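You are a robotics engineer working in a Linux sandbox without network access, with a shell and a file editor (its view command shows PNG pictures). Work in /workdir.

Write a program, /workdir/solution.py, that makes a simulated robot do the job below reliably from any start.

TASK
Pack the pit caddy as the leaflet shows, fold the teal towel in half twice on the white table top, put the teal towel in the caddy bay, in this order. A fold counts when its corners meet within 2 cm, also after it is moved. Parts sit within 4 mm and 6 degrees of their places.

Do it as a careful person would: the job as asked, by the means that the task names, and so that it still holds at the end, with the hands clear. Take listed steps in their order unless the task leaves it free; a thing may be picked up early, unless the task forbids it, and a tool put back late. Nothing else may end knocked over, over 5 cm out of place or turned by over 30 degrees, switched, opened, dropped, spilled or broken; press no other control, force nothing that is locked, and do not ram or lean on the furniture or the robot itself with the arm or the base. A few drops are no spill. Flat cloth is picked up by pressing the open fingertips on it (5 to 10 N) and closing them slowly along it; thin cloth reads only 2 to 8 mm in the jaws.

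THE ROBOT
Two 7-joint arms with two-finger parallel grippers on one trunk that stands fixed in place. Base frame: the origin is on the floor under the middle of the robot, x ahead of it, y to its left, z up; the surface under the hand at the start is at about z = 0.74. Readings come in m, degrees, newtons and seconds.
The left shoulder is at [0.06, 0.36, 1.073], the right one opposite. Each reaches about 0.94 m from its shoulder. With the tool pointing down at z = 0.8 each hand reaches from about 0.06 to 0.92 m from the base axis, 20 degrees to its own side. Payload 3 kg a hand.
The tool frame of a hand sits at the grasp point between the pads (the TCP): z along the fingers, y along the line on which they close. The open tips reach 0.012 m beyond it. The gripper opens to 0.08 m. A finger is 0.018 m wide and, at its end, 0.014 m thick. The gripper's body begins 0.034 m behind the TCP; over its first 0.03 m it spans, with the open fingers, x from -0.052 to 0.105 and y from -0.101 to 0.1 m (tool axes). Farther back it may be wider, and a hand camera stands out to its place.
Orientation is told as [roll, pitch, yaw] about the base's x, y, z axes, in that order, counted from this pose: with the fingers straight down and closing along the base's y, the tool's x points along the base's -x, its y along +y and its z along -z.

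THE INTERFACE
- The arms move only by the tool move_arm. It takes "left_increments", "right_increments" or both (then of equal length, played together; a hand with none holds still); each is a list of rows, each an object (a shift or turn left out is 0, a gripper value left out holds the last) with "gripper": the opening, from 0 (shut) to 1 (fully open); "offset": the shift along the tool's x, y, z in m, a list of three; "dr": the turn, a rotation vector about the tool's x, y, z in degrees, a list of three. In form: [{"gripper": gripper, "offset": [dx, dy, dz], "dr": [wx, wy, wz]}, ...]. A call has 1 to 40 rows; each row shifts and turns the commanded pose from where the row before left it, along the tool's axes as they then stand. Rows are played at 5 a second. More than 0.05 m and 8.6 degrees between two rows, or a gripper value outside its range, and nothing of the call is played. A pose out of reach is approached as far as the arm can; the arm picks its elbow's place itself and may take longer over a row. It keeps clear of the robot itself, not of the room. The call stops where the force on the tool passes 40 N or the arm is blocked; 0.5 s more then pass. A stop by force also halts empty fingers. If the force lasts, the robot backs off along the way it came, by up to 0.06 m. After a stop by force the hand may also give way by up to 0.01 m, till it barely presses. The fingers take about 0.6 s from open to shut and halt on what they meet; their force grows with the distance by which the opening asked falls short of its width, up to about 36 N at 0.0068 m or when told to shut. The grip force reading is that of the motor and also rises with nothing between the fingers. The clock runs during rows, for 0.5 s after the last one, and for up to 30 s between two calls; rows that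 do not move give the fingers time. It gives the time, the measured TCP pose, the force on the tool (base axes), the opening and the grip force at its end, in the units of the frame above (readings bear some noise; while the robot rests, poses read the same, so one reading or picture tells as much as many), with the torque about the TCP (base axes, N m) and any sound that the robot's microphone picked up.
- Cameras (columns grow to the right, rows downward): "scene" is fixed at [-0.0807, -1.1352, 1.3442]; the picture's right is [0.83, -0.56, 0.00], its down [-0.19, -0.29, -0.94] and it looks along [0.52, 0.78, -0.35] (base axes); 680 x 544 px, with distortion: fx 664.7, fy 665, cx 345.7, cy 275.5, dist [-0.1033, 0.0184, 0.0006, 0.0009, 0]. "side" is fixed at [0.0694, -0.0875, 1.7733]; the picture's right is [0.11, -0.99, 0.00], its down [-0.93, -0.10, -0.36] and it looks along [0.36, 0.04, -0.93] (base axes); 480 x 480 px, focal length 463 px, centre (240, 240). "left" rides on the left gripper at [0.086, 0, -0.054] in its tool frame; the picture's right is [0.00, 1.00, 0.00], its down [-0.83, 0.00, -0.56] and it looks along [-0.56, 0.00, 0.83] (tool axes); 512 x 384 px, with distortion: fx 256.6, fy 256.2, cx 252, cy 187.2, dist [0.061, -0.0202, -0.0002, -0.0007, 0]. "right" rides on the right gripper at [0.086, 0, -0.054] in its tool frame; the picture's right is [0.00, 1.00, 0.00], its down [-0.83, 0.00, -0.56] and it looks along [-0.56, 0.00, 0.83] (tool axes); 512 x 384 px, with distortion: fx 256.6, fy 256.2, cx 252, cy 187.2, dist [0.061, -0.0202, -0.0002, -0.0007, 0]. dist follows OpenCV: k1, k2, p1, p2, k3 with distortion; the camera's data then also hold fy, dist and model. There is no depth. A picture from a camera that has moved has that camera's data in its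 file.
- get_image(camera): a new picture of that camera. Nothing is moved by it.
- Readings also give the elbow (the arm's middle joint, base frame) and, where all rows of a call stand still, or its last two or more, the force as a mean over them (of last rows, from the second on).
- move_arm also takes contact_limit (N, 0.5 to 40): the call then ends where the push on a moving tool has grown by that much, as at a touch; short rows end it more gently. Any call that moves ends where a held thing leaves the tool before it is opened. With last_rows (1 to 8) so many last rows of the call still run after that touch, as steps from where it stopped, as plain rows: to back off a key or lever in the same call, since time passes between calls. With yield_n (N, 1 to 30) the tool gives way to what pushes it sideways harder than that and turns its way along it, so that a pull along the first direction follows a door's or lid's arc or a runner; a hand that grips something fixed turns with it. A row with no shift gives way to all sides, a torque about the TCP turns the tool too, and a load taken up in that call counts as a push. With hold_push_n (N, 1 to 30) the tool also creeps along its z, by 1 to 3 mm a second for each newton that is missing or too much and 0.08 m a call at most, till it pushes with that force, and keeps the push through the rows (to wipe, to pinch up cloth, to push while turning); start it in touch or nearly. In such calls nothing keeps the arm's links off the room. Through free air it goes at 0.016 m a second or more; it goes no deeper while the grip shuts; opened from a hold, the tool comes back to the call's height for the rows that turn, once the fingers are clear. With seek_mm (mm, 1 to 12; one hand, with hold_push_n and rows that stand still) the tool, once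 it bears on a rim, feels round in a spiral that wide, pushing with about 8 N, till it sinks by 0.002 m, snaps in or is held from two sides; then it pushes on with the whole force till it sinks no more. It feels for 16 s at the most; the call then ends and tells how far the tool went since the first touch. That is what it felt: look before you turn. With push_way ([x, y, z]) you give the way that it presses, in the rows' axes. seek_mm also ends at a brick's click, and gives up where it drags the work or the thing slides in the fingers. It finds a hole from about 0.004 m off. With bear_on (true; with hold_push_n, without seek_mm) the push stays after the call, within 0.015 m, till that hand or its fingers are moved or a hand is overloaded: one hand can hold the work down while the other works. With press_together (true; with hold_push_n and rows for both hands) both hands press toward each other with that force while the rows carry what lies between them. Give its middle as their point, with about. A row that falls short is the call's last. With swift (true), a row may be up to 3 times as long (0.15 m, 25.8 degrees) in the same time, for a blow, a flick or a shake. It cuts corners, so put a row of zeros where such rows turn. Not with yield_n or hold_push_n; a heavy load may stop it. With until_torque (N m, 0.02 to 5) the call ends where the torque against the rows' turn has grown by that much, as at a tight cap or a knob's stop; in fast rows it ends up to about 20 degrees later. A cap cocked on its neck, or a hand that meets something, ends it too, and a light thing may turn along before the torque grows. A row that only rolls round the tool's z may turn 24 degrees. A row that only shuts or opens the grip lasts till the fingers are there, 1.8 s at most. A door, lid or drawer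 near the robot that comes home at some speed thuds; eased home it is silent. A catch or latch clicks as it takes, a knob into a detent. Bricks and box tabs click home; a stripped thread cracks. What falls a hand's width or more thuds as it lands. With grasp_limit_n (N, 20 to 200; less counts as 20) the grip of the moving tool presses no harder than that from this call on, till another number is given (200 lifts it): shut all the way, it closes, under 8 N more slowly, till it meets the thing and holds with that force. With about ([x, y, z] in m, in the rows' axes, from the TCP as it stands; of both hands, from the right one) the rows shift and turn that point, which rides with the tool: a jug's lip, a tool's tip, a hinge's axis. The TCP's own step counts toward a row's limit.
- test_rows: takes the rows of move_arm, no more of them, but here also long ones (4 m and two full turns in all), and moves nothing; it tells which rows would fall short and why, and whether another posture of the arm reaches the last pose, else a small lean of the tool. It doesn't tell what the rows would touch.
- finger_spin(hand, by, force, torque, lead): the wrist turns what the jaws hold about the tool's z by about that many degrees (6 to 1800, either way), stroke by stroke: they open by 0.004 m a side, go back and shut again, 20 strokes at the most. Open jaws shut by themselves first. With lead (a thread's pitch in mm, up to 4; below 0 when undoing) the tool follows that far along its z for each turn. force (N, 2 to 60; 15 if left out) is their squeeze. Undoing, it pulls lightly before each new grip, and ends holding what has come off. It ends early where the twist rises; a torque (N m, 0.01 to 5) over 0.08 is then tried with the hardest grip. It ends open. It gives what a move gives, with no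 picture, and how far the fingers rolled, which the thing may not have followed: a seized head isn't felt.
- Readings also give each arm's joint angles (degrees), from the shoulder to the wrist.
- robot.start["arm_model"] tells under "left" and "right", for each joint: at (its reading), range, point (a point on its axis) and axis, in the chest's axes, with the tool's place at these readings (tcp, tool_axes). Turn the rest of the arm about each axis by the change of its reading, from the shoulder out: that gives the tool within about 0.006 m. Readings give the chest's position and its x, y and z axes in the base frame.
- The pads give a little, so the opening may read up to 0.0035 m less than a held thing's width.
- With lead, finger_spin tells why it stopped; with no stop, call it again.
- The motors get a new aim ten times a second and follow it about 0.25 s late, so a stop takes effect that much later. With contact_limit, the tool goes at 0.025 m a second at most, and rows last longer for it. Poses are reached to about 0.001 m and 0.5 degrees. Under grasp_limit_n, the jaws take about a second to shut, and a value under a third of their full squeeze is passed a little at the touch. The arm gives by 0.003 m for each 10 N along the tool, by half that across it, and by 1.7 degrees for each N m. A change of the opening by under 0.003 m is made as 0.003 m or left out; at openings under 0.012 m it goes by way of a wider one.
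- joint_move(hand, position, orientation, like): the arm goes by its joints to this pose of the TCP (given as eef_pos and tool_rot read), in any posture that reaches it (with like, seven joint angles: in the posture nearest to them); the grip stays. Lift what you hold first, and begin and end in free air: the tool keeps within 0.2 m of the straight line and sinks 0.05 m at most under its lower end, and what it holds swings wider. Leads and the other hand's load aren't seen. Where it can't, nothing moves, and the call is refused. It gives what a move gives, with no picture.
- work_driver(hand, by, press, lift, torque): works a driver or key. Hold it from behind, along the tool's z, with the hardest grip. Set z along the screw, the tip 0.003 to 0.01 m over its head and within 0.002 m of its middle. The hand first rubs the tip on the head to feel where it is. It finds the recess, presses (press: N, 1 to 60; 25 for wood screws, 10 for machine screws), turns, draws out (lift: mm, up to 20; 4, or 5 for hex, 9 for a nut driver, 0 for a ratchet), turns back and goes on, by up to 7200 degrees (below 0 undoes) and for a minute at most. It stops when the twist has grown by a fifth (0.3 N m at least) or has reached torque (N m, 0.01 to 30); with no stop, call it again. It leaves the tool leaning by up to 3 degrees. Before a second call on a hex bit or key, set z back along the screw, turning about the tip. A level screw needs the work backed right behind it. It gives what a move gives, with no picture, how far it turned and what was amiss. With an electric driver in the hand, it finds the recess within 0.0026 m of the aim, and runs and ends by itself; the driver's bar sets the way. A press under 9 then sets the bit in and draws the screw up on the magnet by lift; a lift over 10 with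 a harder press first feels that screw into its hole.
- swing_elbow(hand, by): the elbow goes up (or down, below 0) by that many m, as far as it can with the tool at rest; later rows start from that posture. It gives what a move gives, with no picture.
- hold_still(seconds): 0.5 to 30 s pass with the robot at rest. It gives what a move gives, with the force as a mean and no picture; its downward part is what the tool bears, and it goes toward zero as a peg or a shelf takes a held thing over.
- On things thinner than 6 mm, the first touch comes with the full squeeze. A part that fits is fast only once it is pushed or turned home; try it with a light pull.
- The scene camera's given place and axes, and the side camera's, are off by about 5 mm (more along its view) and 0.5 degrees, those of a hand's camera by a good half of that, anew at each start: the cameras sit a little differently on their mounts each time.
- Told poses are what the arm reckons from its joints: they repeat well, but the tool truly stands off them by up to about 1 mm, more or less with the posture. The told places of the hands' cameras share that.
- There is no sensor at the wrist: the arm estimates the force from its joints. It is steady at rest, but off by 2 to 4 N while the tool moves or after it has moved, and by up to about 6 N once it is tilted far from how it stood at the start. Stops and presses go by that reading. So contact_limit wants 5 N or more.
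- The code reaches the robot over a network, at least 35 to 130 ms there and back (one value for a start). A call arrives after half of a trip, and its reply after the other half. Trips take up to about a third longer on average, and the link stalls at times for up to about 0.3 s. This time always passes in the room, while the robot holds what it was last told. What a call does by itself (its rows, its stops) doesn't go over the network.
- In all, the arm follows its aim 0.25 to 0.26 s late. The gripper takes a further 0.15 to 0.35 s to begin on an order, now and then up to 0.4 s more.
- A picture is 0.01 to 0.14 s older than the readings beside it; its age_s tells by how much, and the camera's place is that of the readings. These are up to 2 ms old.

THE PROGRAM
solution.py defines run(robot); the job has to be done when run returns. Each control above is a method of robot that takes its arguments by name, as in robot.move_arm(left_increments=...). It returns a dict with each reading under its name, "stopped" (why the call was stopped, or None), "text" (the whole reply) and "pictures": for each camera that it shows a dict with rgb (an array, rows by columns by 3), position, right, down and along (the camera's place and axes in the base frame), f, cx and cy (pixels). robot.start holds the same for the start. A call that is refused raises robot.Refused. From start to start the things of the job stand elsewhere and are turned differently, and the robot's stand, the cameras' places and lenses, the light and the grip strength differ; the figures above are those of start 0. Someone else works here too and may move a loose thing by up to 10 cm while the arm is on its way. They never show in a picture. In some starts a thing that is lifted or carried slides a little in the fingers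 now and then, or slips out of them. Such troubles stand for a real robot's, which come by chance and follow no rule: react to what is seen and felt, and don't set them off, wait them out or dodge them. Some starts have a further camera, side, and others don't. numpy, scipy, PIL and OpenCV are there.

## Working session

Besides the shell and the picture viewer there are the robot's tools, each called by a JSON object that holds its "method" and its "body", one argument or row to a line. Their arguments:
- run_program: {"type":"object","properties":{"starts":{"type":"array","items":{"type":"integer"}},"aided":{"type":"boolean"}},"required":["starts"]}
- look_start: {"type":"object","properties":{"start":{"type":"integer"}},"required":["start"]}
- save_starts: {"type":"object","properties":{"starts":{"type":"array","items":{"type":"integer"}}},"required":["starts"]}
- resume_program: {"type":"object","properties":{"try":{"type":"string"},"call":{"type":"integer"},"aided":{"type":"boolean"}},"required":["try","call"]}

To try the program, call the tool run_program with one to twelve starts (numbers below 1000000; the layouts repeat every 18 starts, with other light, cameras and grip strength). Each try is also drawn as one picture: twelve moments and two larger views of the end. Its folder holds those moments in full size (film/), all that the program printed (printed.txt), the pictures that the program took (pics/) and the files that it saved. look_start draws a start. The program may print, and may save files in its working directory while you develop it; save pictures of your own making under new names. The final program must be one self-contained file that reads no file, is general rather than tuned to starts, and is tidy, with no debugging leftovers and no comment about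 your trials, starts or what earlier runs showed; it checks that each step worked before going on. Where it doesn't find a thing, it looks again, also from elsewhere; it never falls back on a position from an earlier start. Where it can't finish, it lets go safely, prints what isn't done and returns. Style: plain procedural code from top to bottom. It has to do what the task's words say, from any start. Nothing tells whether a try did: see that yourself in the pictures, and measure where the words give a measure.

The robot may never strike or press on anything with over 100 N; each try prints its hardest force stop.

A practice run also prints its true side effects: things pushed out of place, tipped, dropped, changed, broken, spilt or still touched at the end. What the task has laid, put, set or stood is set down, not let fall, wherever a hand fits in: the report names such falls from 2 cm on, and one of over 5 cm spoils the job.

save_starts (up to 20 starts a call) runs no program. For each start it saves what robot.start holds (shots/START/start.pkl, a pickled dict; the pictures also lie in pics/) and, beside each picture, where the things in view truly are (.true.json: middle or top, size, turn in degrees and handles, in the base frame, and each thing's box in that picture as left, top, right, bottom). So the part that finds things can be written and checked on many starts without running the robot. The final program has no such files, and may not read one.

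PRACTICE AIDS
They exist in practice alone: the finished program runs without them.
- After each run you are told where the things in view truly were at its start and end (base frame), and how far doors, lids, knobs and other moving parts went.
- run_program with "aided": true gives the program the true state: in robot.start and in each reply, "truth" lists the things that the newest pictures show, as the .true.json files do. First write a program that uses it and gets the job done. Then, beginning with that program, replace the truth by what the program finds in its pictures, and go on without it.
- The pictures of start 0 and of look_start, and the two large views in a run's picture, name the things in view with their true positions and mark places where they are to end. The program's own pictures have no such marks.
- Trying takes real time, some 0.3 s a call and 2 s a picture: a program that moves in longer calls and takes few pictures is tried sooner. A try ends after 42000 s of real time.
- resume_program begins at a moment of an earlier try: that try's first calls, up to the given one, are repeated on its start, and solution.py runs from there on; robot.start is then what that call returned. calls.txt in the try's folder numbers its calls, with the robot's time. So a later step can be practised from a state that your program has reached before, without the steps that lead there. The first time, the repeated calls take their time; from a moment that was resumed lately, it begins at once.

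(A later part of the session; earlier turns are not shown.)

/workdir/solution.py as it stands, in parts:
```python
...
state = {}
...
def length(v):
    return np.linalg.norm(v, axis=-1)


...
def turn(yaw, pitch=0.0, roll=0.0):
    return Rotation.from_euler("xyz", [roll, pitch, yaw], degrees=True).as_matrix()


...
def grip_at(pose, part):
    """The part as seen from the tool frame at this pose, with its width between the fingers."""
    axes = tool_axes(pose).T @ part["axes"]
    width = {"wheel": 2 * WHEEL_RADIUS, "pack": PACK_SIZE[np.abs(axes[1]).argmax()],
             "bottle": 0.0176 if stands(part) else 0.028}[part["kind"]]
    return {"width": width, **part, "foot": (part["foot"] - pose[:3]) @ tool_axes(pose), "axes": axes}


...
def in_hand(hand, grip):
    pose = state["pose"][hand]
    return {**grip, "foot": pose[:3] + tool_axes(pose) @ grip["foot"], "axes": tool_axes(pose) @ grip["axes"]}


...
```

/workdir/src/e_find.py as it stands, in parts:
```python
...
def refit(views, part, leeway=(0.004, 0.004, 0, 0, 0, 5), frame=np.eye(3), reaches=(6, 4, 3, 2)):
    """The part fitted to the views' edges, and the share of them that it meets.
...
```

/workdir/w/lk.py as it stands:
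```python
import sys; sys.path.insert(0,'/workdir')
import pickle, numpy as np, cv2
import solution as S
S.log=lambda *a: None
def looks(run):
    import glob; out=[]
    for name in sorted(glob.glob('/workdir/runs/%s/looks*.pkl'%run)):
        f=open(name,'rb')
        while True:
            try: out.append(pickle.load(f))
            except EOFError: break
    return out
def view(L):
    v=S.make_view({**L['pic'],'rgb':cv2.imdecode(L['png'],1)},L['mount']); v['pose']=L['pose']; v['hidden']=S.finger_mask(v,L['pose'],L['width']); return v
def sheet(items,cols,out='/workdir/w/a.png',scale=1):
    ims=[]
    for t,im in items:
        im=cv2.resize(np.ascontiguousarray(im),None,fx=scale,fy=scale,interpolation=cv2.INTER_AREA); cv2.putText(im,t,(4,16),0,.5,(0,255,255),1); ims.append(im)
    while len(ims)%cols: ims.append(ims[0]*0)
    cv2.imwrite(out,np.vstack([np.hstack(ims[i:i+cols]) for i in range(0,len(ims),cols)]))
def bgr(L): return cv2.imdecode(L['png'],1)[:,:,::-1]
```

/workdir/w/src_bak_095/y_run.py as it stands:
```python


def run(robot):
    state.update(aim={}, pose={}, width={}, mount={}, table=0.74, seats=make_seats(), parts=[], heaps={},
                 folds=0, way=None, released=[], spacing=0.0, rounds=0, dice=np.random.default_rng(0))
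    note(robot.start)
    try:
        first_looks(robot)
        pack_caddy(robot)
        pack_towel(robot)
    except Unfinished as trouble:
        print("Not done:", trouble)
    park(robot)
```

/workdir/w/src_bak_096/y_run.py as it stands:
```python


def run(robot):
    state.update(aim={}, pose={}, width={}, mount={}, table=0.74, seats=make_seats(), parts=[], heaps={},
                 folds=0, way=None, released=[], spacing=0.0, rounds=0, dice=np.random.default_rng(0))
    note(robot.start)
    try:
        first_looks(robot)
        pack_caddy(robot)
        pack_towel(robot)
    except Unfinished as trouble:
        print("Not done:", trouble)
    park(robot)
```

View /workdir/w/a.png

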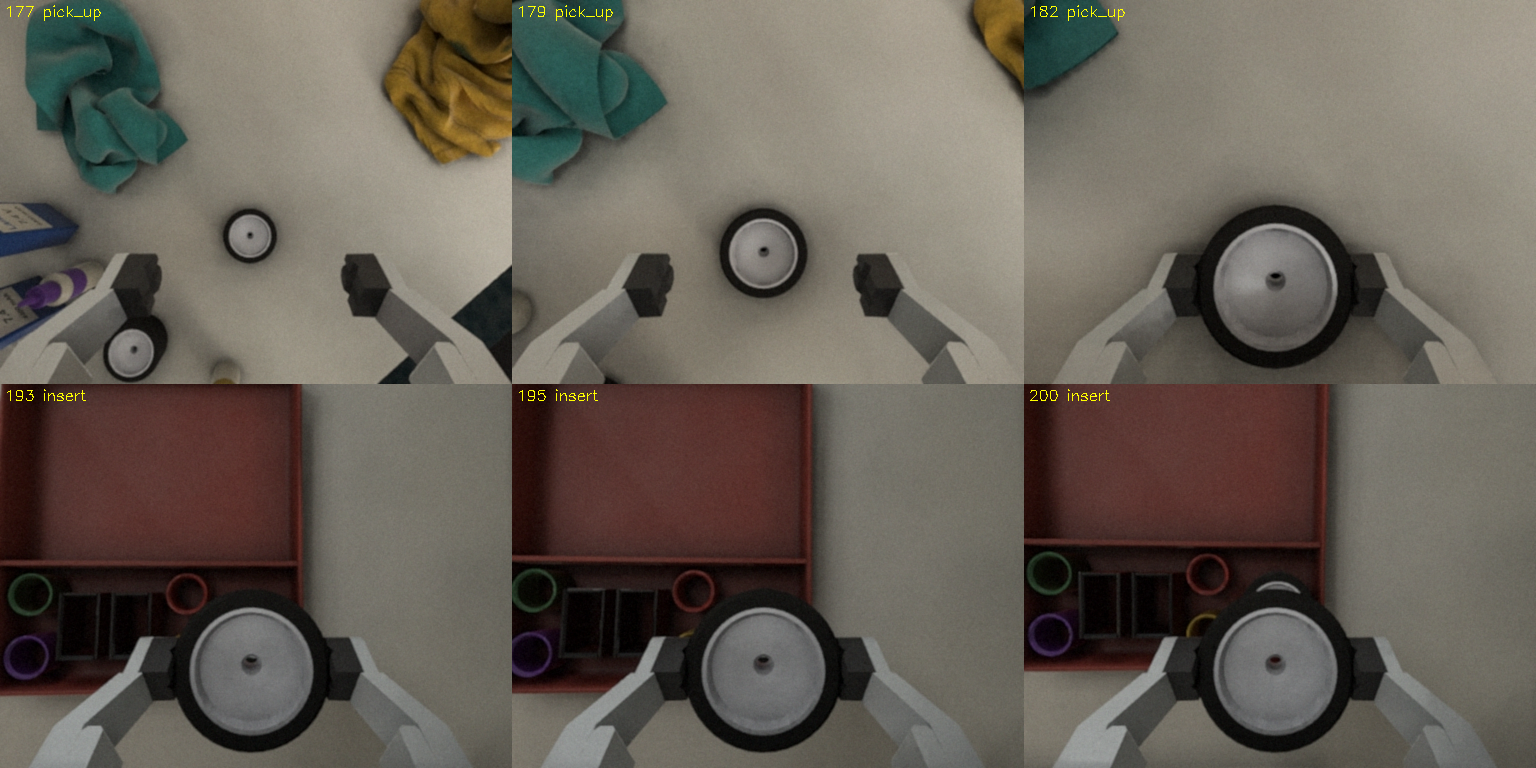

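```bash
cd /workdir; awk '$1>=222 && $1<=237' runs/097_start61/log.txt | cut -c1-170; grep -n "^def refit(" -A32 src/e_find.py | cut -d- -f2-; cd w; python3 - <<'EOF'
from lk import *
from solution import *
Ls={L['n']:L for L in looks('097_start55') if 175<L['n']<205}
state.update(Ls[179]['state']); part=min(state['parts'],key=lambda p:length(p['foot'][:2]-[.48,-.29])); part,sh=refit([view(Ls[179])],part); print(part['foot'],sh)
state.update(Ls[182]['state']); grip=grip_at(state['pose']['left'],part); grip['foot'][1]=0; print(grip['foot'])
seen,sh=refit([view(Ls[182])],in_hand('left',grip),(0.002,0.0002,0,0,0,0),turn(-220)); grip=grip_at(state['pose']['left'],seen); print(grip['foot'],sh,[ (t['name'],list(t.values())[1]) for t in Ls[182]['truth']])
for n in (182,193,195,200):
    state.update(Ls[n]['state']); v=view(Ls[n]); fr=turn(state['pose']['left'][5])
    a,s1=refit([v],in_hand('left',grip),(0.0003,0,0.004,0,0,0),fr,(12,6,3,2)); b,s2=refit([v],a,(0.004,0,0.004,0,8,0),fr,(16,10,6,3,2)); c,s3=refit([v],a,(0.004,0.002,0.004,0,0,0),fr,(16,10,6,3,2))
    print(n,*[(grip_at(state['pose']['left'],x)['foot']*1000).round(1) for x in (a,b,c)],np.round([s1,s2,s3],2))
EOF
```

```text
 222  315.7   in_reach -> True 
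 223  315.7   in_reach -> True 
 223  315.7  plan_transfer -> [[  0.6329   0.0331   0.822    0.       0.     -63.7276], <blue pack [556.8 317.  744. ] z[0. 0.] y90>, 0.215] 
 223  315.7  > pick_up  left <blue pack [632.9  33.1 740. ] z[0. 0.] y116 s0.68> [  0.6329   0.0331   0.822    0.       0.     -63.7276] 0.215
 226  320.7   likeness [view226l] <blue pack [632.4  33.  740. ] z[0. 0.] y117 s0.68> 0.9715
 226  320.7   nothing_moved -> True 
 228  323.2   likeness [view228l] <blue pack [632.4  33.2 740. ] z[0. 0.] y117 s0.68> 1
 229  323.2   move None [] [l, [0.6323 0.0322 0.8227], [-0.4  0.3  0.3], 0.0646]
 230  328.3   set_jaws  left 0 -> 0.0469 
 233  329.4   STOP stopped in row 3 (left hand): the held thing left the tool; the commanded pose is now the measured one [heard: thud] [l, [0.6326 0.033  0.9559], [-0.7 
 233  330.8  pick_up -> <blue pack [ 0.1  0.3 82.5] z[ 0.1 -0. ] y0 s0.68> 
 233  330.8  > insert  <blue pack [ 0.1  0.3 82.5] z[ 0.1 -0. ] y0 s0.68> seat(blue pack 0.004) <blue pack [556.8 317.  744. ] z[0. 0.] y90> 0.215
 233  330.8  insert -> [False, None] 
 233  330.8 fill_seat -> None cpu5.3
 233  330.8 > fill_seat  seat(blue pack 0.004)
 236  335.4   refit_caddy [view236l] [0.4627 0.3326 0.24  ] -> [[0.4623 0.3332 0.3402], 0.983] 
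108:def refit(views, part, leeway=(0.004, 0.004, 0, 0, 0, 5), frame=np.eye(3), reaches=(6, 4, 3, 2)):
    """The part fitted to the views' edges, and the share of them that it meets.

    Leeway is given as three shifts along and three turns about the axes of the frame.
    """
    pivot = part["foot"] + part["axes"] @ UP * HEIGHTS[part["kind"]] * 0.7

    def posed(change):
        twist = Rotation.from_rotvec(frame @ change[3:], degrees=True).as_matrix()
        return pivot + frame @ change[:3] + twist @ (part["foot"] - pivot), twist @ part["axes"]

    def outline(change, view):
        return part_edges(part["kind"], part["colour"], *posed(change), view)

    change, share = fit_outline(views, outline, np.zeros(6), leeway, reaches)
    foot, axes = posed(change)
    return {**part, "foot": foot, "axes": axes}, share


def part_likeness(views, part, above=-1.0, **options):
    """The likeness of a part at its pose, going by what lies more than above over its foot."""
    looks = [(points[points[:, 2] > above], normals[points[:, 2] > above], name, wanted)
             for points, normals, name, wanted in part_looks(part["kind"], part["colour"])]
    return float(likeness(views, looks, part["foot"][None], part["axes"][None], **options)[0])


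def middle_of(part):
    return part["foot"] + part["axes"] @ UP * HEIGHTS[part["kind"]] / 2


def stands(part):
    return part["axes"][2, 2] > 0.7

[ 0.4809 -0.2878  0.74  ] 0.6944444444444444
[-0.0109  0.      0.0172]
[-0.0112 -0.      0.017 ] 0.5147058823529411 [('white dish wheel', [0.549, 0.265, 0.756]), ('white dish wheel', [0.469, -0.124, 0.752]), ('white dish wheel', [0.481, -0.289, 0.753]), ('white dish wheel', [0.548, 0.265, 0.781]), ('red oil bottle', [0.382, -0.054, 0.784]), ('yellow oil bottle', [0.382, -0.173, 0.784]), ('green oil bottle', [0.448, 0.004, 0.784]), ('purple oil bottle', [0.561, -0.125, 0.784]), ('short race pack', [0.573, -0.072, 0.788]), ('short race pack', [0.631, -0.129, 0.788]), ('teal towel', [0.695, -0.261, 0.761]), ('white table top', [0.6, -0.25, 0.74]), ('caddy bay', [0.403, 0.176, 0.744]), ('yellow club t-shirt', [0.475, -0.608, 0.776])]
182 [-10.2  -0.   16.5] [-11.9  -0.   16.3] [-9.2 -0.4 16. ] [0.67 0.72 1.  ]
193 [-9.5 -0.  16.6] [-9.1 -0.  16.5] [-9.2 -0.1 16.5] [1. 1. 1.]
195 [-10.9  -0.   17.2] [-14.3  -0.   16.8] [-9.3 -0.8 16.3] [0.5  0.58 1.  ]
200 [-10.8  -0.   17.3] [-12.3  -0.   16.8] [-9.5 -0.5 16.6] [0.57 0.7  1.  ]
```

```bash
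cd /workdir && wc -l src/*.py w/dev.py w/e3.py && cat src/y_run.py && cat w/dev.py && cat w/e3.py && cat build.sh
```

```text
    80 src/a_base.py
   201 src/b_cam.py
   195 src/c_move.py
   100 src/d_world.py
   280 src/e_find.py
   131 src/f_survey.py
   349 src/g_pack.py
   251 src/h_towel_see.py
   402 src/i_towel.py
   289 src/j_fold.py
    13 src/y_run.py
   144 w/dev.py
    64 w/e3.py
  2499 total


def run(robot):
    state.update(aim={}, pose={}, width={}, mount={}, table=0.74, walls=np.ones(2), seats=make_seats(), parts=[], heaps={},
                 folds=0, turned=False, way=np.zeros(2), spacing=0.0, rounds=0, dice=np.random.default_rng(0))
    note(robot.start)
    try:
        first_looks(robot)
        pack_caddy(robot)
        pack_towel(robot)
    except Unfinished as trouble:
        print("Not done:", trouble)
    park(robot)


# ---------------- DEV instrumentation (not part of the final program)
import pickle as _pk, time as _tm, traceback as _tb, sys as _sys
np.set_printoptions(suppress=True, precision=4, linewidth=250)
_D = {"n": 0, "depth": 0, "looks": 0}
def _fmt(x):
    if isinstance(x, dict):
        if "foot" in x: return "<%s %s %s z%s y%.0f%s>" % (x["colour"], x["kind"], (x["foot"]*1000).round(1), np.degrees(x["axes"][:2,2]).round(1), heading(x["axes"][:,0]), " s%.2f" % x["score"] if "score" in x else "")
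        if "raw" in x: return "view%s" % x.get("id", "")
        if "spot" in x: return "seat(%s %s %.3f)" % (x["colour"], x["kind"], x["rest"])
        return "{" + ",".join("%s:%s" % (k, _fmt(v)) for k, v in x.items()) + "}"
    if isinstance(x, np.ndarray): return str(x.round(4)) if x.size < 13 else "arr%s" % (x.shape,)
    if isinstance(x, (list, tuple)): return "[" + ", ".join(map(_fmt, x[:12])) + "]"
    if isinstance(x, (float, np.floating)): return "%.4g" % x
    if hasattr(x, "move_arm"): return ""
    return str(x)
def log(*a):
    with open("log.txt", "a") as f: f.write("%4d %6.1f %s%s\n" % (_D["n"], state.get("reply", {}).get("t", 0), " " * _D["depth"], " ".join(map(_fmt, a))))
def _wrap(name, args=True, pre=False, extra=None):
    f = globals().get(name)
    if f is None: return
    def g(*a, **k):
        if pre: log(">", name, *(a if args else ()))
        _D["depth"] += 1; t = _tm.process_time()
        try: r = f(*a, **k)
        finally: _D["depth"] -= 1
        log(name, *(a if args and not pre else ()), "->", r, *(extra() if extra else ()), "cpu%.1f" % (_tm.process_time() - t) if _tm.process_time() - t > 1 else "")
        return r
    globals()[name] = g
_look = look
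def look(robot, hand):
    v = _look(robot, hand); _D["looks"] += 1; v["id"] = "%d%s" % (_D["n"], hand[0])
    p = _D["pic"]
    with open("looks%s.pkl" % (_D["looks"] // 100 or ""), "ab") as f:
        _pk.dump(dict(n=_D["n"], hand=hand, by=_sys._getframe(1).f_code.co_name, pic={k: x for k, x in p.items() if k != "rgb"}, png=cv2.imencode(".png", p["rgb"])[1], pose=v["pose"], width=state["width"][hand], mount=state["mount"].get(hand), truth=_D.get("truth"),
                      state={k: x for k, x in state.items() if k not in ("views", "reply", "heaps")}), f)
    return v
class _Robot:
    def __init__(s, r): s.r = r; s.start = r.start; s.Refused = r.Refused
    def __getattr__(s, name):
        f = getattr(s.r, name)
        def g(**k):
            _D["n"] += 1
            try: r = f(**k)
            except s.Refused as e: log("REFUSED", name, str(e)[:200]); raise
            if "truth" in r: _D["truth"] = r["truth"]
            if name == "get_image": _D["pic"] = r["pictures"][k["camera"]]
            elif name in ("swing_elbow", "joint_move"): log("SWING" if name[0] == "s" else "UNWIND", _sys._getframe(1).f_code.co_name, k["hand"], state["reply"][k["hand"] + "_elbow"], r[k["hand"] + "_elbow"], np.round(state["reply"][k["hand"] + "_joint angles"]), np.round(r[k["hand"] + "_joint angles"]))
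            elif name == "test_rows":
                if "fall short" in r["text"]: log("short:", r["text"][:130].replace("\n", " "))
            else:
                snd = [l for l in r["text"].splitlines() if "sound" in l.lower() or "heard" in l.lower()]
                extra = [l for l in r["text"].splitlines() if "out of reach" in l or (l.split(":")[0] not in r and not l.startswith(("chest", "left_", "right_", "t:")))]
                if "blocked" in str(r.get("stopped")): log("BLOCK", r["left_elbow"], r["right_elbow"], np.round(r["left_joint angles"]), np.round(r["right_joint angles"]))
                if extra and not r.get("stopped"): log("TEXT", " | ".join(extra)[:400])
                if r.get("stopped") or snd or "contact_limit" in k or "hold_push_n" in k:
                    log("STOP" if r.get("stopped") else "move", str(r.get("stopped")).replace("the force on the tool changed by as much as was asked","touch")[:330], snd, *[(h[0], np.array(r[h + "_eef_pos"]), np.array(r[h + "_force"]), r[h + "_gripper_width"], *((np.array(r[h + "_torque"]), np.array(r[h + "_tool_rot"])) if "hold_push_n" in k else ())) for h in HANDS if h + "_increments" in k])
            return r
        return g
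for _n in ("find_caddy", "find_leaflet", "find_mount", "nothing_moved", "in_reach"): _wrap(_n, args=False)
for _n in ("refit_caddy",): _wrap(_n)
for _n in ("check_grip", "set_jaws"): _wrap(_n)
_wrap("plan_transfer", args=False)
for _n in ("fill_seat", "pick_up", "insert", "shift", "set_down"): _wrap(_n, pre=True)
_wrap("survey", extra=lambda: (len(state["views"]), state["parts"]))
_pl = part_likeness
def part_likeness(views, part, *a, **k):
    r = _pl(views, part, *a, **k)
    if _sys._getframe(1).f_code.co_name in ("pick_up", "fill_seat") or (_sys._getframe(1).f_code.co_name == "nothing_moved" and r < 0.5): log("likeness", views, part, r)
    return r
_run = run
def run(robot):
    try: _run(_Robot(robot))
    except Exception: log(_tb.format_exc()); print(_tb.format_exc()[-600:])
    log("END", [s["filled"] for s in state["seats"]]); _pk.dump({k: x for k, x in state.items() if k not in ("views", "reply")}, open("state.pkl", "wb"))
    print("calls", _D["n"], "looks", _D["looks"], "filled", sum(s["filled"] for s in state["seats"]))
for _n in ("plan_lift", "free_hems", "tip_near"): _wrap(_n, args=False)
_wrap("reach_lay", args=False, extra=lambda: (state["way"], state["aim"]["left"].round(2), state["aim"]["right"].round(2)))
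_wrap("nip", extra=lambda: (state["width"],))
for _n in ("pull_taut", "edge_near"): _wrap(_n)
for _n in ("fold_along", "fold_across", "take_ridge", "draw_packet", "give_up"): _wrap(_n, pre=True)
_wrap("lift_towel", args=False, pre=True); _wrap("lay_flat", pre=True)
_lo = loop_of
def loop_of(o, *a):
    r = _lo(o, *a); c, st = rectangle_of(o); log("RECT", (length(np.roll(c, -1, 0) - c) * 1000).round(), round(st * 1000, 1), "->", r); return r

_wrap("take_corner", args=False)
def plane_img(v, lo, hi, res=.001):
    P = np.stack(np.broadcast_arrays(np.arange(hi[0], lo[0], -res)[:, None], np.arange(hi[1], lo[1], -res)[None], .742), -1)
    uv = project(v, P).astype(np.float32)
    return np.uint8(255 * np.clip(cv2.remap(v["rgb"], uv[..., 0], uv[..., 1], cv2.INTER_CUBIC)[:, :, ::-1] * .7, 0, 1) ** .7).copy()
def save_img(tag, im):
    _D["snaps"] = _D.get("snaps", 0) + 1; cv2.imwrite("s%02d_%s.png" % (_D["snaps"], tag), im)
def truth_corners():
    t = [t for t in (_D.get("truth") or []) if "towel" in t["name"]]
    return np.array(t[0]["own_corners"]) if t else None
def draw_outline(views, o, tag="see"):
    mid = (o.min(0) + o.max(0)) / 2; lo, hi, res = mid - .26, mid + .26, .0012
    im = plane_img(min(views, key=lambda v: length(v["at"][:2] - mid)), lo, hi, res)
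    px = lambda p: (int((hi[1] - p[1]) / res), int((hi[0] - p[0]) / res))
    for p in o[::2]: cv2.circle(im, px(p), 0, (0, 255, 255), -1)
    for c in corners_of(o, views)[:7]:
        cv2.line(im, px(c["tip"]), px(c["tip"] + .03 * c["inward"]), (0, 0, 255), 1); cv2.putText(im, "%.2f%s" % (c["score"], "f" * int(c["flat"])), px(c["tip"] - .02 * c["inward"] + [0, .015]), 0, .45, (0, 0, 200), 1)
    tc = truth_corners()
    if tc is not None:
        for k, p in enumerate(tc): cv2.circle(im, px(p), 3, (255, 0, 255), 1); cv2.putText(im, str(k), px(p + [0, -.005, 0]), 0, .4, (255, 0, 255), 1)
        log("TRUE", tc.ravel(), np.array([length(tc[i] - tc[j]) for i, j in ((0, 1), (1, 2), (2, 3), (3, 0), (0, 2), (1, 3))]).round(3))
    cv2.putText(im, "n%d mid %.2f %.2f area %.4f" % (_D["n"], *mid, area_of(o)), (4, im.shape[0] - 6), 0, .45, (255, 0, 0), 1)
    save_img(tag, im)
_to = towel_outline
def towel_outline(views, *a, **k):
    o = _to(views, *a, **k)
    if o is not None and _sys._getframe(1).f_code.co_name in ("see_towel", "see_packet"): draw_outline(views, o)
    return o

_pl2 = plan_lift
def plan_lift(robot, o, cs):
    picks, poses = _pl2(robot, o, cs)
    name = "s%02d_see.png" % _D["snaps"]; im = cv2.imread(name); hi = centre_of(o) + .26
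    px = lambda p: (int((hi[1] - p[1]) / .0012), int((hi[0] - p[0]) / .0012))
    for p in poses.values():
        for s in (-1, 1): cv2.circle(im, px(p[:2] + s * .032 * direction(p[5] + 90)), 5, (255, 255, 255), 2)
    cv2.imwrite(name, im); return picks, poses

def scene_snap(robot, tag):
    im = robot.get_image(camera="scene")["pictures"]["scene"]["rgb"][:, :, ::-1]
    cv2.imwrite("h%02d_%s.jpg" % (_D.get("snaps", 0), tag), im)
_ho = hang_out
def hang_out(robot, hands):
    r = _ho(robot, hands); log("HANG", r, state["width"])
    if _D.get("shake_snaps"): scene_snap(robot, "b")
    return r
_wrap("fold_down", args=False, pre=True); _wrap("corner_near")

_wrap("smooth_corner", pre=True); _wrap("smooth_towel", args=False, pre=True)
_tn = tip_near
def tip_near(v, tip, outward):
    r = _tn(v, tip, outward); c = truth_corners(); u = project(v, np.array([[*(r[0] - .025 * outward), .745]]))[0]
    im = cv2.resize(cv2.getRectSubPix(np.ascontiguousarray(v["raw"][:, :, ::-1]), (160, 160), (float(u[0]), float(u[1]))), None, fx=1.5, fy=1.5, interpolation=cv2.INTER_CUBIC); t = "%.1f" % (r[1] * 1000)
    if c is not None:
        p = c[length(c[:, :2] - r[0]).argmin()]; log("TIP", round(r[1] * 1000, 1), round(length(p[:2] - r[0]) * 1000), round((p[2] - .74) * 1000)); t += " d%.0f z%.0f" % (length(p[:2] - r[0]) * 1000, (p[2] - .74) * 1000)
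        cv2.circle(im, tuple(np.int32(np.clip((project(v, p[None])[0] - u + 80) * 1.5, -9, 999)).tolist()), 2, (255, 0, 255), -1)
    cv2.putText(im, "%d %s" % (_D["n"], t), (4, 232), 0, .5, (0, 0, 255), 1); cv2.imwrite("t%04d.png" % _D["n"], im); return r

# ---- batch: randomised variants, never accept, near pictures
ROUNDS = 24
def tgap(robot, tag):
    c = truth_corners(); w = state["way"]
    if c is None or not w.any(): log("GAP", tag, "none"); return 1.0
    d = c - c.mean(0); g = length(c[:, None] - c).max()
    log("GAP", tag, round(g * 1000), np.round(np.c_[d[:, :2] @ w, d[:, :2] @ left_of(w), c[:, 2] - .74] * 1000).ravel()); return g
_tr = take_ridge
def take_ridge(robot, first, *a):
    r = _tr(robot, first, *a); look(robot, OTHER[first]); c = truth_corners()
    log("RIDGE", first, r, state["width"], None if c is None else c.ravel(), state["pose"]); return r
def near_pics(robot, c):
    mid = state["towel"]; corner = c[:, :2].mean(0); inward = unit(mid - corner); cloud = obstacles()
    for at in (corner + .02 * inward, corner - .05 * state["way"]):
        for h in (.06, .085, .11, .14, .18):
            pose = np.r_[at, state["table"] + h, 0, 25, 0]; pose[:2] -= (tool_axes(pose) @ [.086, 0, -.054])[:2]
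            if free_hands([pose, raised(pose, .04)], cloud, .08, .02): break
        if effort({"left": pose[None]}) < 1.1 and in_reach(robot, {"left": [pose]}):
            go(robot, "left", at_height(state["aim"]["left"], .2), at_height(pose, .2), pose); look(robot, "left")
    go(robot, "left", at_height(state["aim"]["left"], .2))
_sp = see_packet
def see_packet(robot):
    o = _sp(robot); _D["g"] = tgap(robot, "bay" if o is not None and (np.abs(caddy_spots(o) - BAY) < BAY_HALF + 0.002).all() else "table")
    global DRAW_LIFT; DRAW_LIFT = float(_D["rng"].choice([.14, .16, .175]))
    if _D["g"] < .08: near_pics(robot, truth_corners())
    return o
_lo2 = loop_of
def loop_of(o, way, along, across, ragged):
    r = _lo2(o, way, along, across, ragged)
    if along > .3:
        if abs(area_of(o) - .053) < .008: strip_pics(_D["robot"], o, way)
        return r
    if _D["g"] > .04: return None
    corners, stray = rectangle_of(o); sides = np.roll(corners, -1, axis=0) - corners
    if stray > .02 or abs(area_of(o) - .028) > .005: return None
    lead = (-left_of(unit(sides)) @ way).argmax(); outward = unit(-left_of(sides[lead] - sides[lead - 2]))
    return corners.mean(axis=0) + outward * ((corners[lead] + sides[lead] / 2 - corners.mean(axis=0)) @ outward), outward
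_st = stow_towel
def stow_towel(robot):
    try: r = _st(robot)
    except Unfinished: r = None
    log("STOWED", r, _D["g"]); return bool(r) and state["rounds"] > MOST_ROUNDS - 5
_ft = pack_towel
def pack_towel(robot):
    _D["robot"] = robot; state["rounds"] = MOST_ROUNDS - ROUNDS; log("PACKED"); _D["rng"] = np.random.default_rng(_D["n"] + int(state["reply"]["t"] * 10))
    _ft(robot); log("DONE")
_dp = draw_packet
def draw_packet(robot, loop, outward, course):
    log("DRAW", round(course[:, 2].max() * 1000)); return _dp(robot, loop, outward, course)
def strip_pics(robot, o, way):
    cs = rectangle_of(o)[0]; free = cs[np.argsort(cs @ way)[:2]]; free = free[np.argsort(-free[:, 1])]; cloud = obstacles(); poses = {}
    for hand, c in zip(HANDS, free):
        at = c + .02 * unit(cs.mean(0) - c) + .01 * way
        for h in (.07, .095, .12, .15, .18):
            pose = np.r_[at, state["table"] + h, 0, 25, -SIDE[hand] * 45]; pose[:2] -= (tool_axes(pose) @ [.086, 0, -.054])[:2]
            if free_hands([pose, raised(pose, .04)], cloud, .08, .02): break
        poses[hand] = pose
    ways = {hand: [at_height(p, .28), p] for hand, p in poses.items()}; back = {h: [at_height(p, .28), state["aim"][h].copy()] for h, p in poses.items()}
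    if effort({h: np.array(w) for h, w in ways.items()}) < 1.15 and in_reach(robot, ways):
        move(robot, ways)
        for hand in HANDS: look(robot, hand)
        move(robot, back)
    else: log("NOSTRIPPICS")
#!/bin/bash
# ./build.sh [extra files...]  -> solution.py
cd /workdir && python3 w/lint.py && cat src/*.py "$@" > solution.py && python3 -c "import solution" && wc -l solution.py
```

```bash
cd /workdir && cat src/g_pack.py
```

```text
# ---------------------------------------------------------------- packing the caddy

# Where a part is held, counted from its foot: standing, and when it has fallen over.
GRIP_HEIGHTS = {"wheel": (0.021, 0.0125), "pack": (0.082, 0.072), "bottle": (0.0705, 0.044)}
# The hand's pitch for packing. A wheel is held aslant, so that the post passes beside the hand.
PACKING_PITCHES = {"wheel": (38,), "pack": (0, 20), "bottle": (0, 20)}
SHIFTING_PITCHES, RIGHTING_PITCHES = (0, -20, 20), (42, 55, -20, -33)
GRIP_FORCE, GRIP_ROOM, RELEASE_ROOM = 25, 0.018, 0.006


def grip_at(pose, part):
    """The part as seen from the tool frame at this pose, with its width between the fingers."""
    axes = tool_axes(pose).T @ part["axes"]
    width = {"wheel": 2 * WHEEL_RADIUS, "pack": PACK_SIZE[np.abs(axes[1]).argmax()],
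             "bottle": 0.0176 if stands(part) else 0.028}[part["kind"]]
    return {"width": width, **part, "foot": (part["foot"] - pose[:3]) @ tool_axes(pose), "axes": axes}


def span_of(grip):
    """How wide the part is between the open fingers, which is more than its width if it lies askew."""
    points = part_cloud(grip)
    between = (np.abs(points[:, 0]) < 0.012) & (np.abs(points[:, 2]) < 0.011)
    return max(grip["width"], 2 * np.abs(points[between, 1]).max(initial=0) - 0.001)


def in_hand(hand, grip):
    pose = state["pose"][hand]
    return {**grip, "foot": pose[:3] + tool_axes(pose) @ grip["foot"], "axes": tool_axes(pose) @ grip["axes"]}


def holding_pose(hand, grip, goal):
    """The pose at which the held part is at the goal."""
    axes = goal["axes"] @ grip["axes"].T
    pose = pose_from(goal["foot"] - axes @ grip["foot"], axes)
    pose[5] = wrist_yaw(hand, pose, pose[5])[0]
    return pose


def rating(hand, pose, opening, room, cloud):
    """How good a pose is for the hand, if it comes down on it with room to spare; None if it won't do."""
    load = effort({hand: np.array([pose, raised(pose, 0.12)])})
    if load >= 1:
        return None
    gap = room * 0.7
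    for by in (0, 0.02, 0.05):
        gap = min(gap, clearance(raised(pose, by), opening + room, cloud) + by / 50)
        if gap < room / 5:
            return None
    return gap - 0.006 * load - 2e-5 * abs(pose[5]) - 1e-4 * abs(pose[4])


def near_to(part, cloud):
    return cloud[np.linalg.norm(cloud - part["foot"], axis=1) < 0.33]


def grasps_for(hand, part, pitches, cloud):
    """Poses in which a hand can take the part, the best first."""
    axis = part["axes"][:, 2]
    place = part["foot"] + axis * GRIP_HEIGHTS[part["kind"]][not stands(part)]
    place[2] = max(place[2], state["table"] + 0.018)
    first = heading(part["axes"][:, 0] if stands(part) else axis)
    any_yaw = pitches == SHIFTING_PITCHES or (stands(part) and part["kind"] != "pack")
    cloud, rated = near_to(part, cloud), []
    for yaw, pitch in lattice(first + np.arange(0, 360, 10 if any_yaw else 180), pitches):
        pose = np.r_[place, 0, pitch, wrist_yaw(hand, place, yaw)[0]]
        grip = grip_at(pose, part)
        opening = span_of(grip)
        value = rating(hand, pose, opening, GRIP_ROOM, cloud) if opening + GRIP_ROOM < 0.08 else None
        if value is not None:
            rated.append((value - opening + grip["width"], pose))
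    return [pose for _, pose in sorted(rated, key=lambda pair: -pair[0])]


def puts_for(hand, grip, goals, cloud):
    """The goals to which the hand can bring the held part, each with the hand's pose there, the best first."""
    rated = []
    for goal in goals:
        pose = holding_pose(hand, grip, goal)
        if abs(pose[3]) < 5 and abs(pose[4]) < 72:
            value = rating(hand, pose, grip["width"], RELEASE_ROOM, near_to(goal, cloud))
            if value is not None:
                rated.append((value - goal["cost"], goal, pose))
    return [(goal, pose) for _, goal, pose in sorted(rated, key=lambda entry: -entry[0])]


def carry_height(start, end, cloud):
    """A height at which the hand and its part pass over everything between two poses."""
    lowest = POST_TOP + 0.015 + max(start[2], end[2] if abs(start[4] - end[4]) > 5 else 0) - state["table"]
    for height in np.arange(lowest, SAFE_HEIGHT, 0.03):
        if all(clearance(at_height(pose, height), 0.08, cloud) > 0.015 for pose in segment(start, end, 12)):
            return height
    return SAFE_HEIGHT


def plan_transfer(robot, hand, part, goals, pitches):
    """How a hand can bring the part to one of the goals: its grasp, that goal and the height between; or None."""
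    cloud = obstacles([part])
    grasps, tests = grasps_for(hand, part, pitches, cloud), 0
    while grasps and goals and tests < 16:
        grasp = grasps[0]
        grasps = [other for other in grasps if np.abs(other - grasp).max() > 12]
        tests += 1
        if not in_reach(robot, {hand: [at_height(grasp, 0.2), grasp]}):
            continue
        for goal, put in puts_for(hand, grip_at(grasp, part), goals, cloud)[:7:2]:
            height = carry_height(grasp, put, cloud)
            above = at_height(grasp, height)
            tests += 1
            if in_reach(robot, {hand: [above, grasp, above, at_height(put, height), put]}):
                return grasp, goal, height
    return None


def nothing_moved(view):
    """Whether the loose parts that show in this view are still where they were found."""
    for part in state["parts"]:
        distance = np.linalg.norm(middle_of(part) - view["at"])
        nearer = [part_cloud(other) for other in state["parts"]
                  if np.linalg.norm(middle_of(other) - view["at"]) < distance - 1e-6]
        if distance < 0.35 and part_likeness([covered(view, nearer + packed_clouds())], part,
                                             in_view=0.12, unseen=1.0) < 0.25:
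            return False
    return True


def holds(hand, grip):
    return abs(state["width"][hand] + 0.001 - grip["width"]) < 0.004


def let_go(robot, hand, height):
    """Opens the fingers a little and draws the hand straight up to this height."""
    set_jaws(robot, hand, state["width"][hand] + RELEASE_ROOM + 0.001)
    go(robot, hand, raised(state["aim"][hand], 0.025), step=0.01)
    go(robot, hand, at_height(state["aim"][hand], height))


def pick_up(robot, hand, part, grasp, height):
    """Takes the part and lifts it; returns how it sits in the hand, or None."""
    grip = grip_at(grasp, part)
    if hop(robot, {hand: at_height(grasp, max(height, 0.2))}, opening=span_of(grip) + GRIP_ROOM):
        return None
    for over in (max(0.04, state["table"] + 0.095 - grasp[2]), 0.0):
        view = look(robot, hand)
        part, share = refit([view], part)
        if share < 0.3 or part_likeness([view], part) < 0.35 or (over and not nothing_moved(view)):
            return None
        grasp = holding_pose(hand, grip, part)
        trust_readings(hand)
        pace = {"step": 0.02} if over else {"step": 0.003, "contact_limit": 8}
        if go(robot, hand, raised(grasp, over), **pace):
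            return None
    width = set_jaws(robot, hand, 0, grasp_limit_n=GRIP_FORCE) + 0.001
    if not grip["width"] - 0.004 < width < span_of(grip) + 0.004:
        let_go(robot, hand, height)
        return None
    grip = grip_at(state["pose"][hand], {**part, "width": width})
    grip["foot"][1] = 0.0
    seen, share = refit([look(robot, hand)], in_hand(hand, grip), (0.002, 0.0002, 0, 0, 0, 0), turn(grasp[5]))
    if share > 0.5:
        grip = grip_at(state["pose"][hand], seen)
    if go(robot, hand, raised(grasp, 0.03), step=0.015) is None:
        go(robot, hand, at_height(grasp, height))
    return grip


def check_grip(view, hand, grip):
    """How the part sits in the hand now that it may have slid; None if it is gone."""
    if not holds(hand, grip):
        return None
    frame = turn(state["pose"][hand][5])
    seen, share = refit([view], in_hand(hand, grip), (0.0003, 0, 0.004, 0, 0, 0), frame, (12, 6, 3, 2))
    turned, better = refit([view], seen, (0.004, 0, 0.004, 0, 8, 0), frame, (16, 10, 6, 3, 2))
    if better > max(share + 0.15, 0.5):
        seen, share = turned, better
    return grip_at(state["pose"][hand], seen) if share > 0.4 else grip


def carry(robot, hand, grip, goal, height):
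    """Brings the held part over the goal; False if it is lost or the arm doesn't get there."""
    for _ in range(3):
        if not holds(hand, grip):
            return False
        if go(robot, hand, at_height(state["aim"][hand], height),
              at_height(holding_pose(hand, grip, goal), height)) is None:
            return True
    return False


def set_down(robot, hand, grip, goal, height):
    """Carries the held part to a free place on the table, or as far as the arm gets, and leaves it there."""
    arrived = carry(robot, hand, grip, goal, height)
    grip = check_grip(look(robot, hand), hand, grip)
    if grip is not None:
        put = holding_pose(hand, grip, goal)
        if arrived:
            go(robot, hand, raised(put, 0.02), step=0.02)
        go(robot, hand, at_height(state["aim"][hand], put[2] - state["table"] - 0.004), contact_limit=6)
        let_go(robot, hand, height)


def seat_goal(seat, spin, lift):
    """The part in its seat, turned about its axis and released a little over its rest."""
    part = seated(seat)
    return {**part, "foot": part["foot"] + UP * lift, "axes": turn(spin) @ part["axes"],
            "spin": spin, "lift": lift, "cost": 0.3 * lift}


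def insert(robot, grip, seat, goal, height):
    """Lowers the left hand's part into its seat. Returns whether it went in, and the grip if it is still held."""
    clear = seat["rim"] - seat["rest"] - goal["lift"]
    for nudge in ((0, 0), (0, 0), (1, 0), (-1, 0), (0, 1), (0, -1)):
        if not carry(robot, "left", grip, goal, height):
            break
        for close in (False, True):
            view = look(robot, "left")
            grip = check_grip(view, "left", grip)
            if grip is None:
                return False, None
            if not follow_caddy(covered(view, [part_cloud(in_hand("left", grip))]), search=not close) and not close:
                return False, grip
            goal = seat_goal(seat, goal["spin"], goal["lift"])
            put = holding_pose("left", grip, goal) + np.r_[0.0015 * np.array(nudge), 0, 0, 0, 0]
            trust_readings("left")
            if np.linalg.norm(put[:2] - state["aim"]["left"][:2]) > 0.004:
                go(robot, "left", np.r_[put[:2], state["aim"]["left"][2], put[3:]])
            go(robot, "left", raised(put, clear + (0.004 if close else 0.012)), step=0.02)
        for push in (6, 10):
            go(robot, "left", raised(put, 0 if goal["lift"] else -0.002), contact_limit=push)
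            if state["pose"]["left"][2] < put[2] + 0.003 and holds("left", grip):
                return True, grip
    return False, grip if holds("left", grip) else None


def free_places(part, count=6):
    """Points on the bare table, near the caddy and far from other things, where there is room for the part."""
    cells = table_cells(0.03)
    cells = cells[cells[:, 2] == state["table"]]
    round_about = cells[:, None] + np.vstack([arc(0.07, 0, count=8), np.zeros(3)])
    white = np.nan_to_num([sample(layer(view, "white"), project(view, round_about)) for view in state["views"]])
    cells = cells[white.max(axis=0).min(axis=1) > 0.5]
    room = cKDTree(obstacles([part])[:, :2]).query(cells[:, :2])[0]
    merit = np.minimum(room, 0.13) - 0.15 * np.linalg.norm(cells - in_caddy([0.03, -0.25]), axis=1)
    merit[room < (0.045 if stands(part) else 0.065)] = -np.inf
    places = []
    while len(places) < count and np.isfinite(merit).any():
        places.append(cells[merit.argmax()])
        merit[np.linalg.norm(cells - places[-1], axis=1) < 0.05] = -np.inf
    return places


def transfer(robot, part, goals, pitches):
    """Has one of the hands bring the part to one of the goals on the table; False if neither can."""
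    for hand in HANDS:
        if goals and grasps_for(hand, part, pitches, obstacles([part])):
            hop(robot, {OTHER[hand]: rest_pose(OTHER[hand])})
            plan = plan_transfer(robot, hand, part, goals, pitches)
            if plan:
                grip = pick_up(robot, hand, part, plan[0], plan[2])
                if grip is not None:
                    set_down(robot, hand, grip, *plan[1:])
                return True
    return False


def shift(robot, part, least):
    """Stands the part where it can be taken for packing, or lays it where it can be stood up.

    A standing part goes at least so far. A wheel is laid flat by setting it on its rim, nearly level.
    """
    kind, cloud, places = part["kind"], obstacles([part]), free_places(part)

    def goals_for(axes, height):
        return [{**resting_at(part, place, turn(yaw) @ axes, height), "cost": 0.0005 * rank}
                for rank, place in enumerate(places) for yaw in range(0, 360, 30)]

    standing = goals_for(np.eye(3), HEIGHTS[kind] / 2)
    if kind == "pack":
        standing = [goal for goal in standing if grasps_for("left", goal, PACKING_PITCHES[kind], cloud)]
    else:
        standing = [goal for first in range(0, len(standing), 12) for goal in standing[first:first + 12]
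                    * bool(grasps_for("left", standing[first], PACKING_PITCHES[kind], cloud))]
    if stands(part):
        return transfer(robot, part, [goal for goal in standing if length(goal["foot"] - part["foot"]) >= least],
                        SHIFTING_PITCHES)
    if kind == "wheel":
        standing = goals_for(turn(0, 25), 0.024) + goals_for(turn(0, 155), 0.024)
    if transfer(robot, part, standing, RIGHTING_PITCHES):
        return True
    level = CADDY_FLOOR * (np.abs(caddy_spots(middle_of(part))) < CADDY_HALF).all()
    lying = [goal for goal in goals_for(part["axes"], middle_of(part)[2] - state["table"] - level)
             if any(puts_for("left", grip_at(grasp, goal), standing[:24], cloud)
                    for grasp in grasps_for("left", goal, RIGHTING_PITCHES, cloud))]
    return transfer(robot, part, lying, SHIFTING_PITCHES)


def make_room(robot, parts):
    """Shifts one of these parts, which can't be packed from where they are, or else a part next to one."""
    def distance(other):
        return min(length(other["foot"] - part["foot"]) for part in parts)

    for part in sorted(state["parts"], key=distance):
        least = 0.06 if distance(part) else 0.02 * (part["kind"] != "pack")
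        if distance(part) < 0.17 and shift(robot, part, least):
            return


def fill_seat(robot, seat):
    """One attempt at bringing a fitting part into the seat."""
    unwind(robot)
    survey(robot)
    hop(robot, {"right": rest_pose("right")})
    kind = seat["kind"]
    fitting = [part for part in state["parts"] if (part["kind"], part["colour"]) == (kind, seat["colour"])]
    goals = [seat_goal(seat, spin, lift) for spin in range(0, 360, 180 if kind == "pack" else 10)
             for lift in ((0.0, 0.004, 0.008, 0.012, 0.015) if kind == "wheel" else (0.0,))]
    for part in sorted(filter(stands, fitting), key=lambda part: np.linalg.norm(part["foot"][:2] - state["caddy"][:2])):
        plan = plan_transfer(robot, "left", part, goals, PACKING_PITCHES[kind])
        if plan:
            break
    else:
        if fitting:
            make_room(robot, fitting)
        return
    grasp, goal, height = plan
    grip = pick_up(robot, "left", part, grasp, height)
    if grip is None:
        return
    went_in, grip = insert(robot, grip, seat, goal, height)
    if went_in:
        let_go(robot, "left", 0.18)
        view = look(robot, "left")
        follow_caddy(covered(view, [part_cloud(seated(seat))]), search=False)
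        seen, _ = refit([view], seated(seat), (0.002, 0.002, 0.002, 0, 0, 2))
        seat["filled"] = part_likeness([view], seen, above=0.01 if kind == "wheel" else 0.05) > 0.4
    elif grip is not None:
        set_down(robot, "left", grip, part, height)


def pack_caddy(robot):
    for seat in state["seats"]:
        for _ in range(10):
            fill_seat(robot, seat)
            if seat["filled"]:
                break
        else:
            raise Unfinished(f"a {seat['colour']} {seat['kind']} could not be packed")
    state["parts"] = []
```

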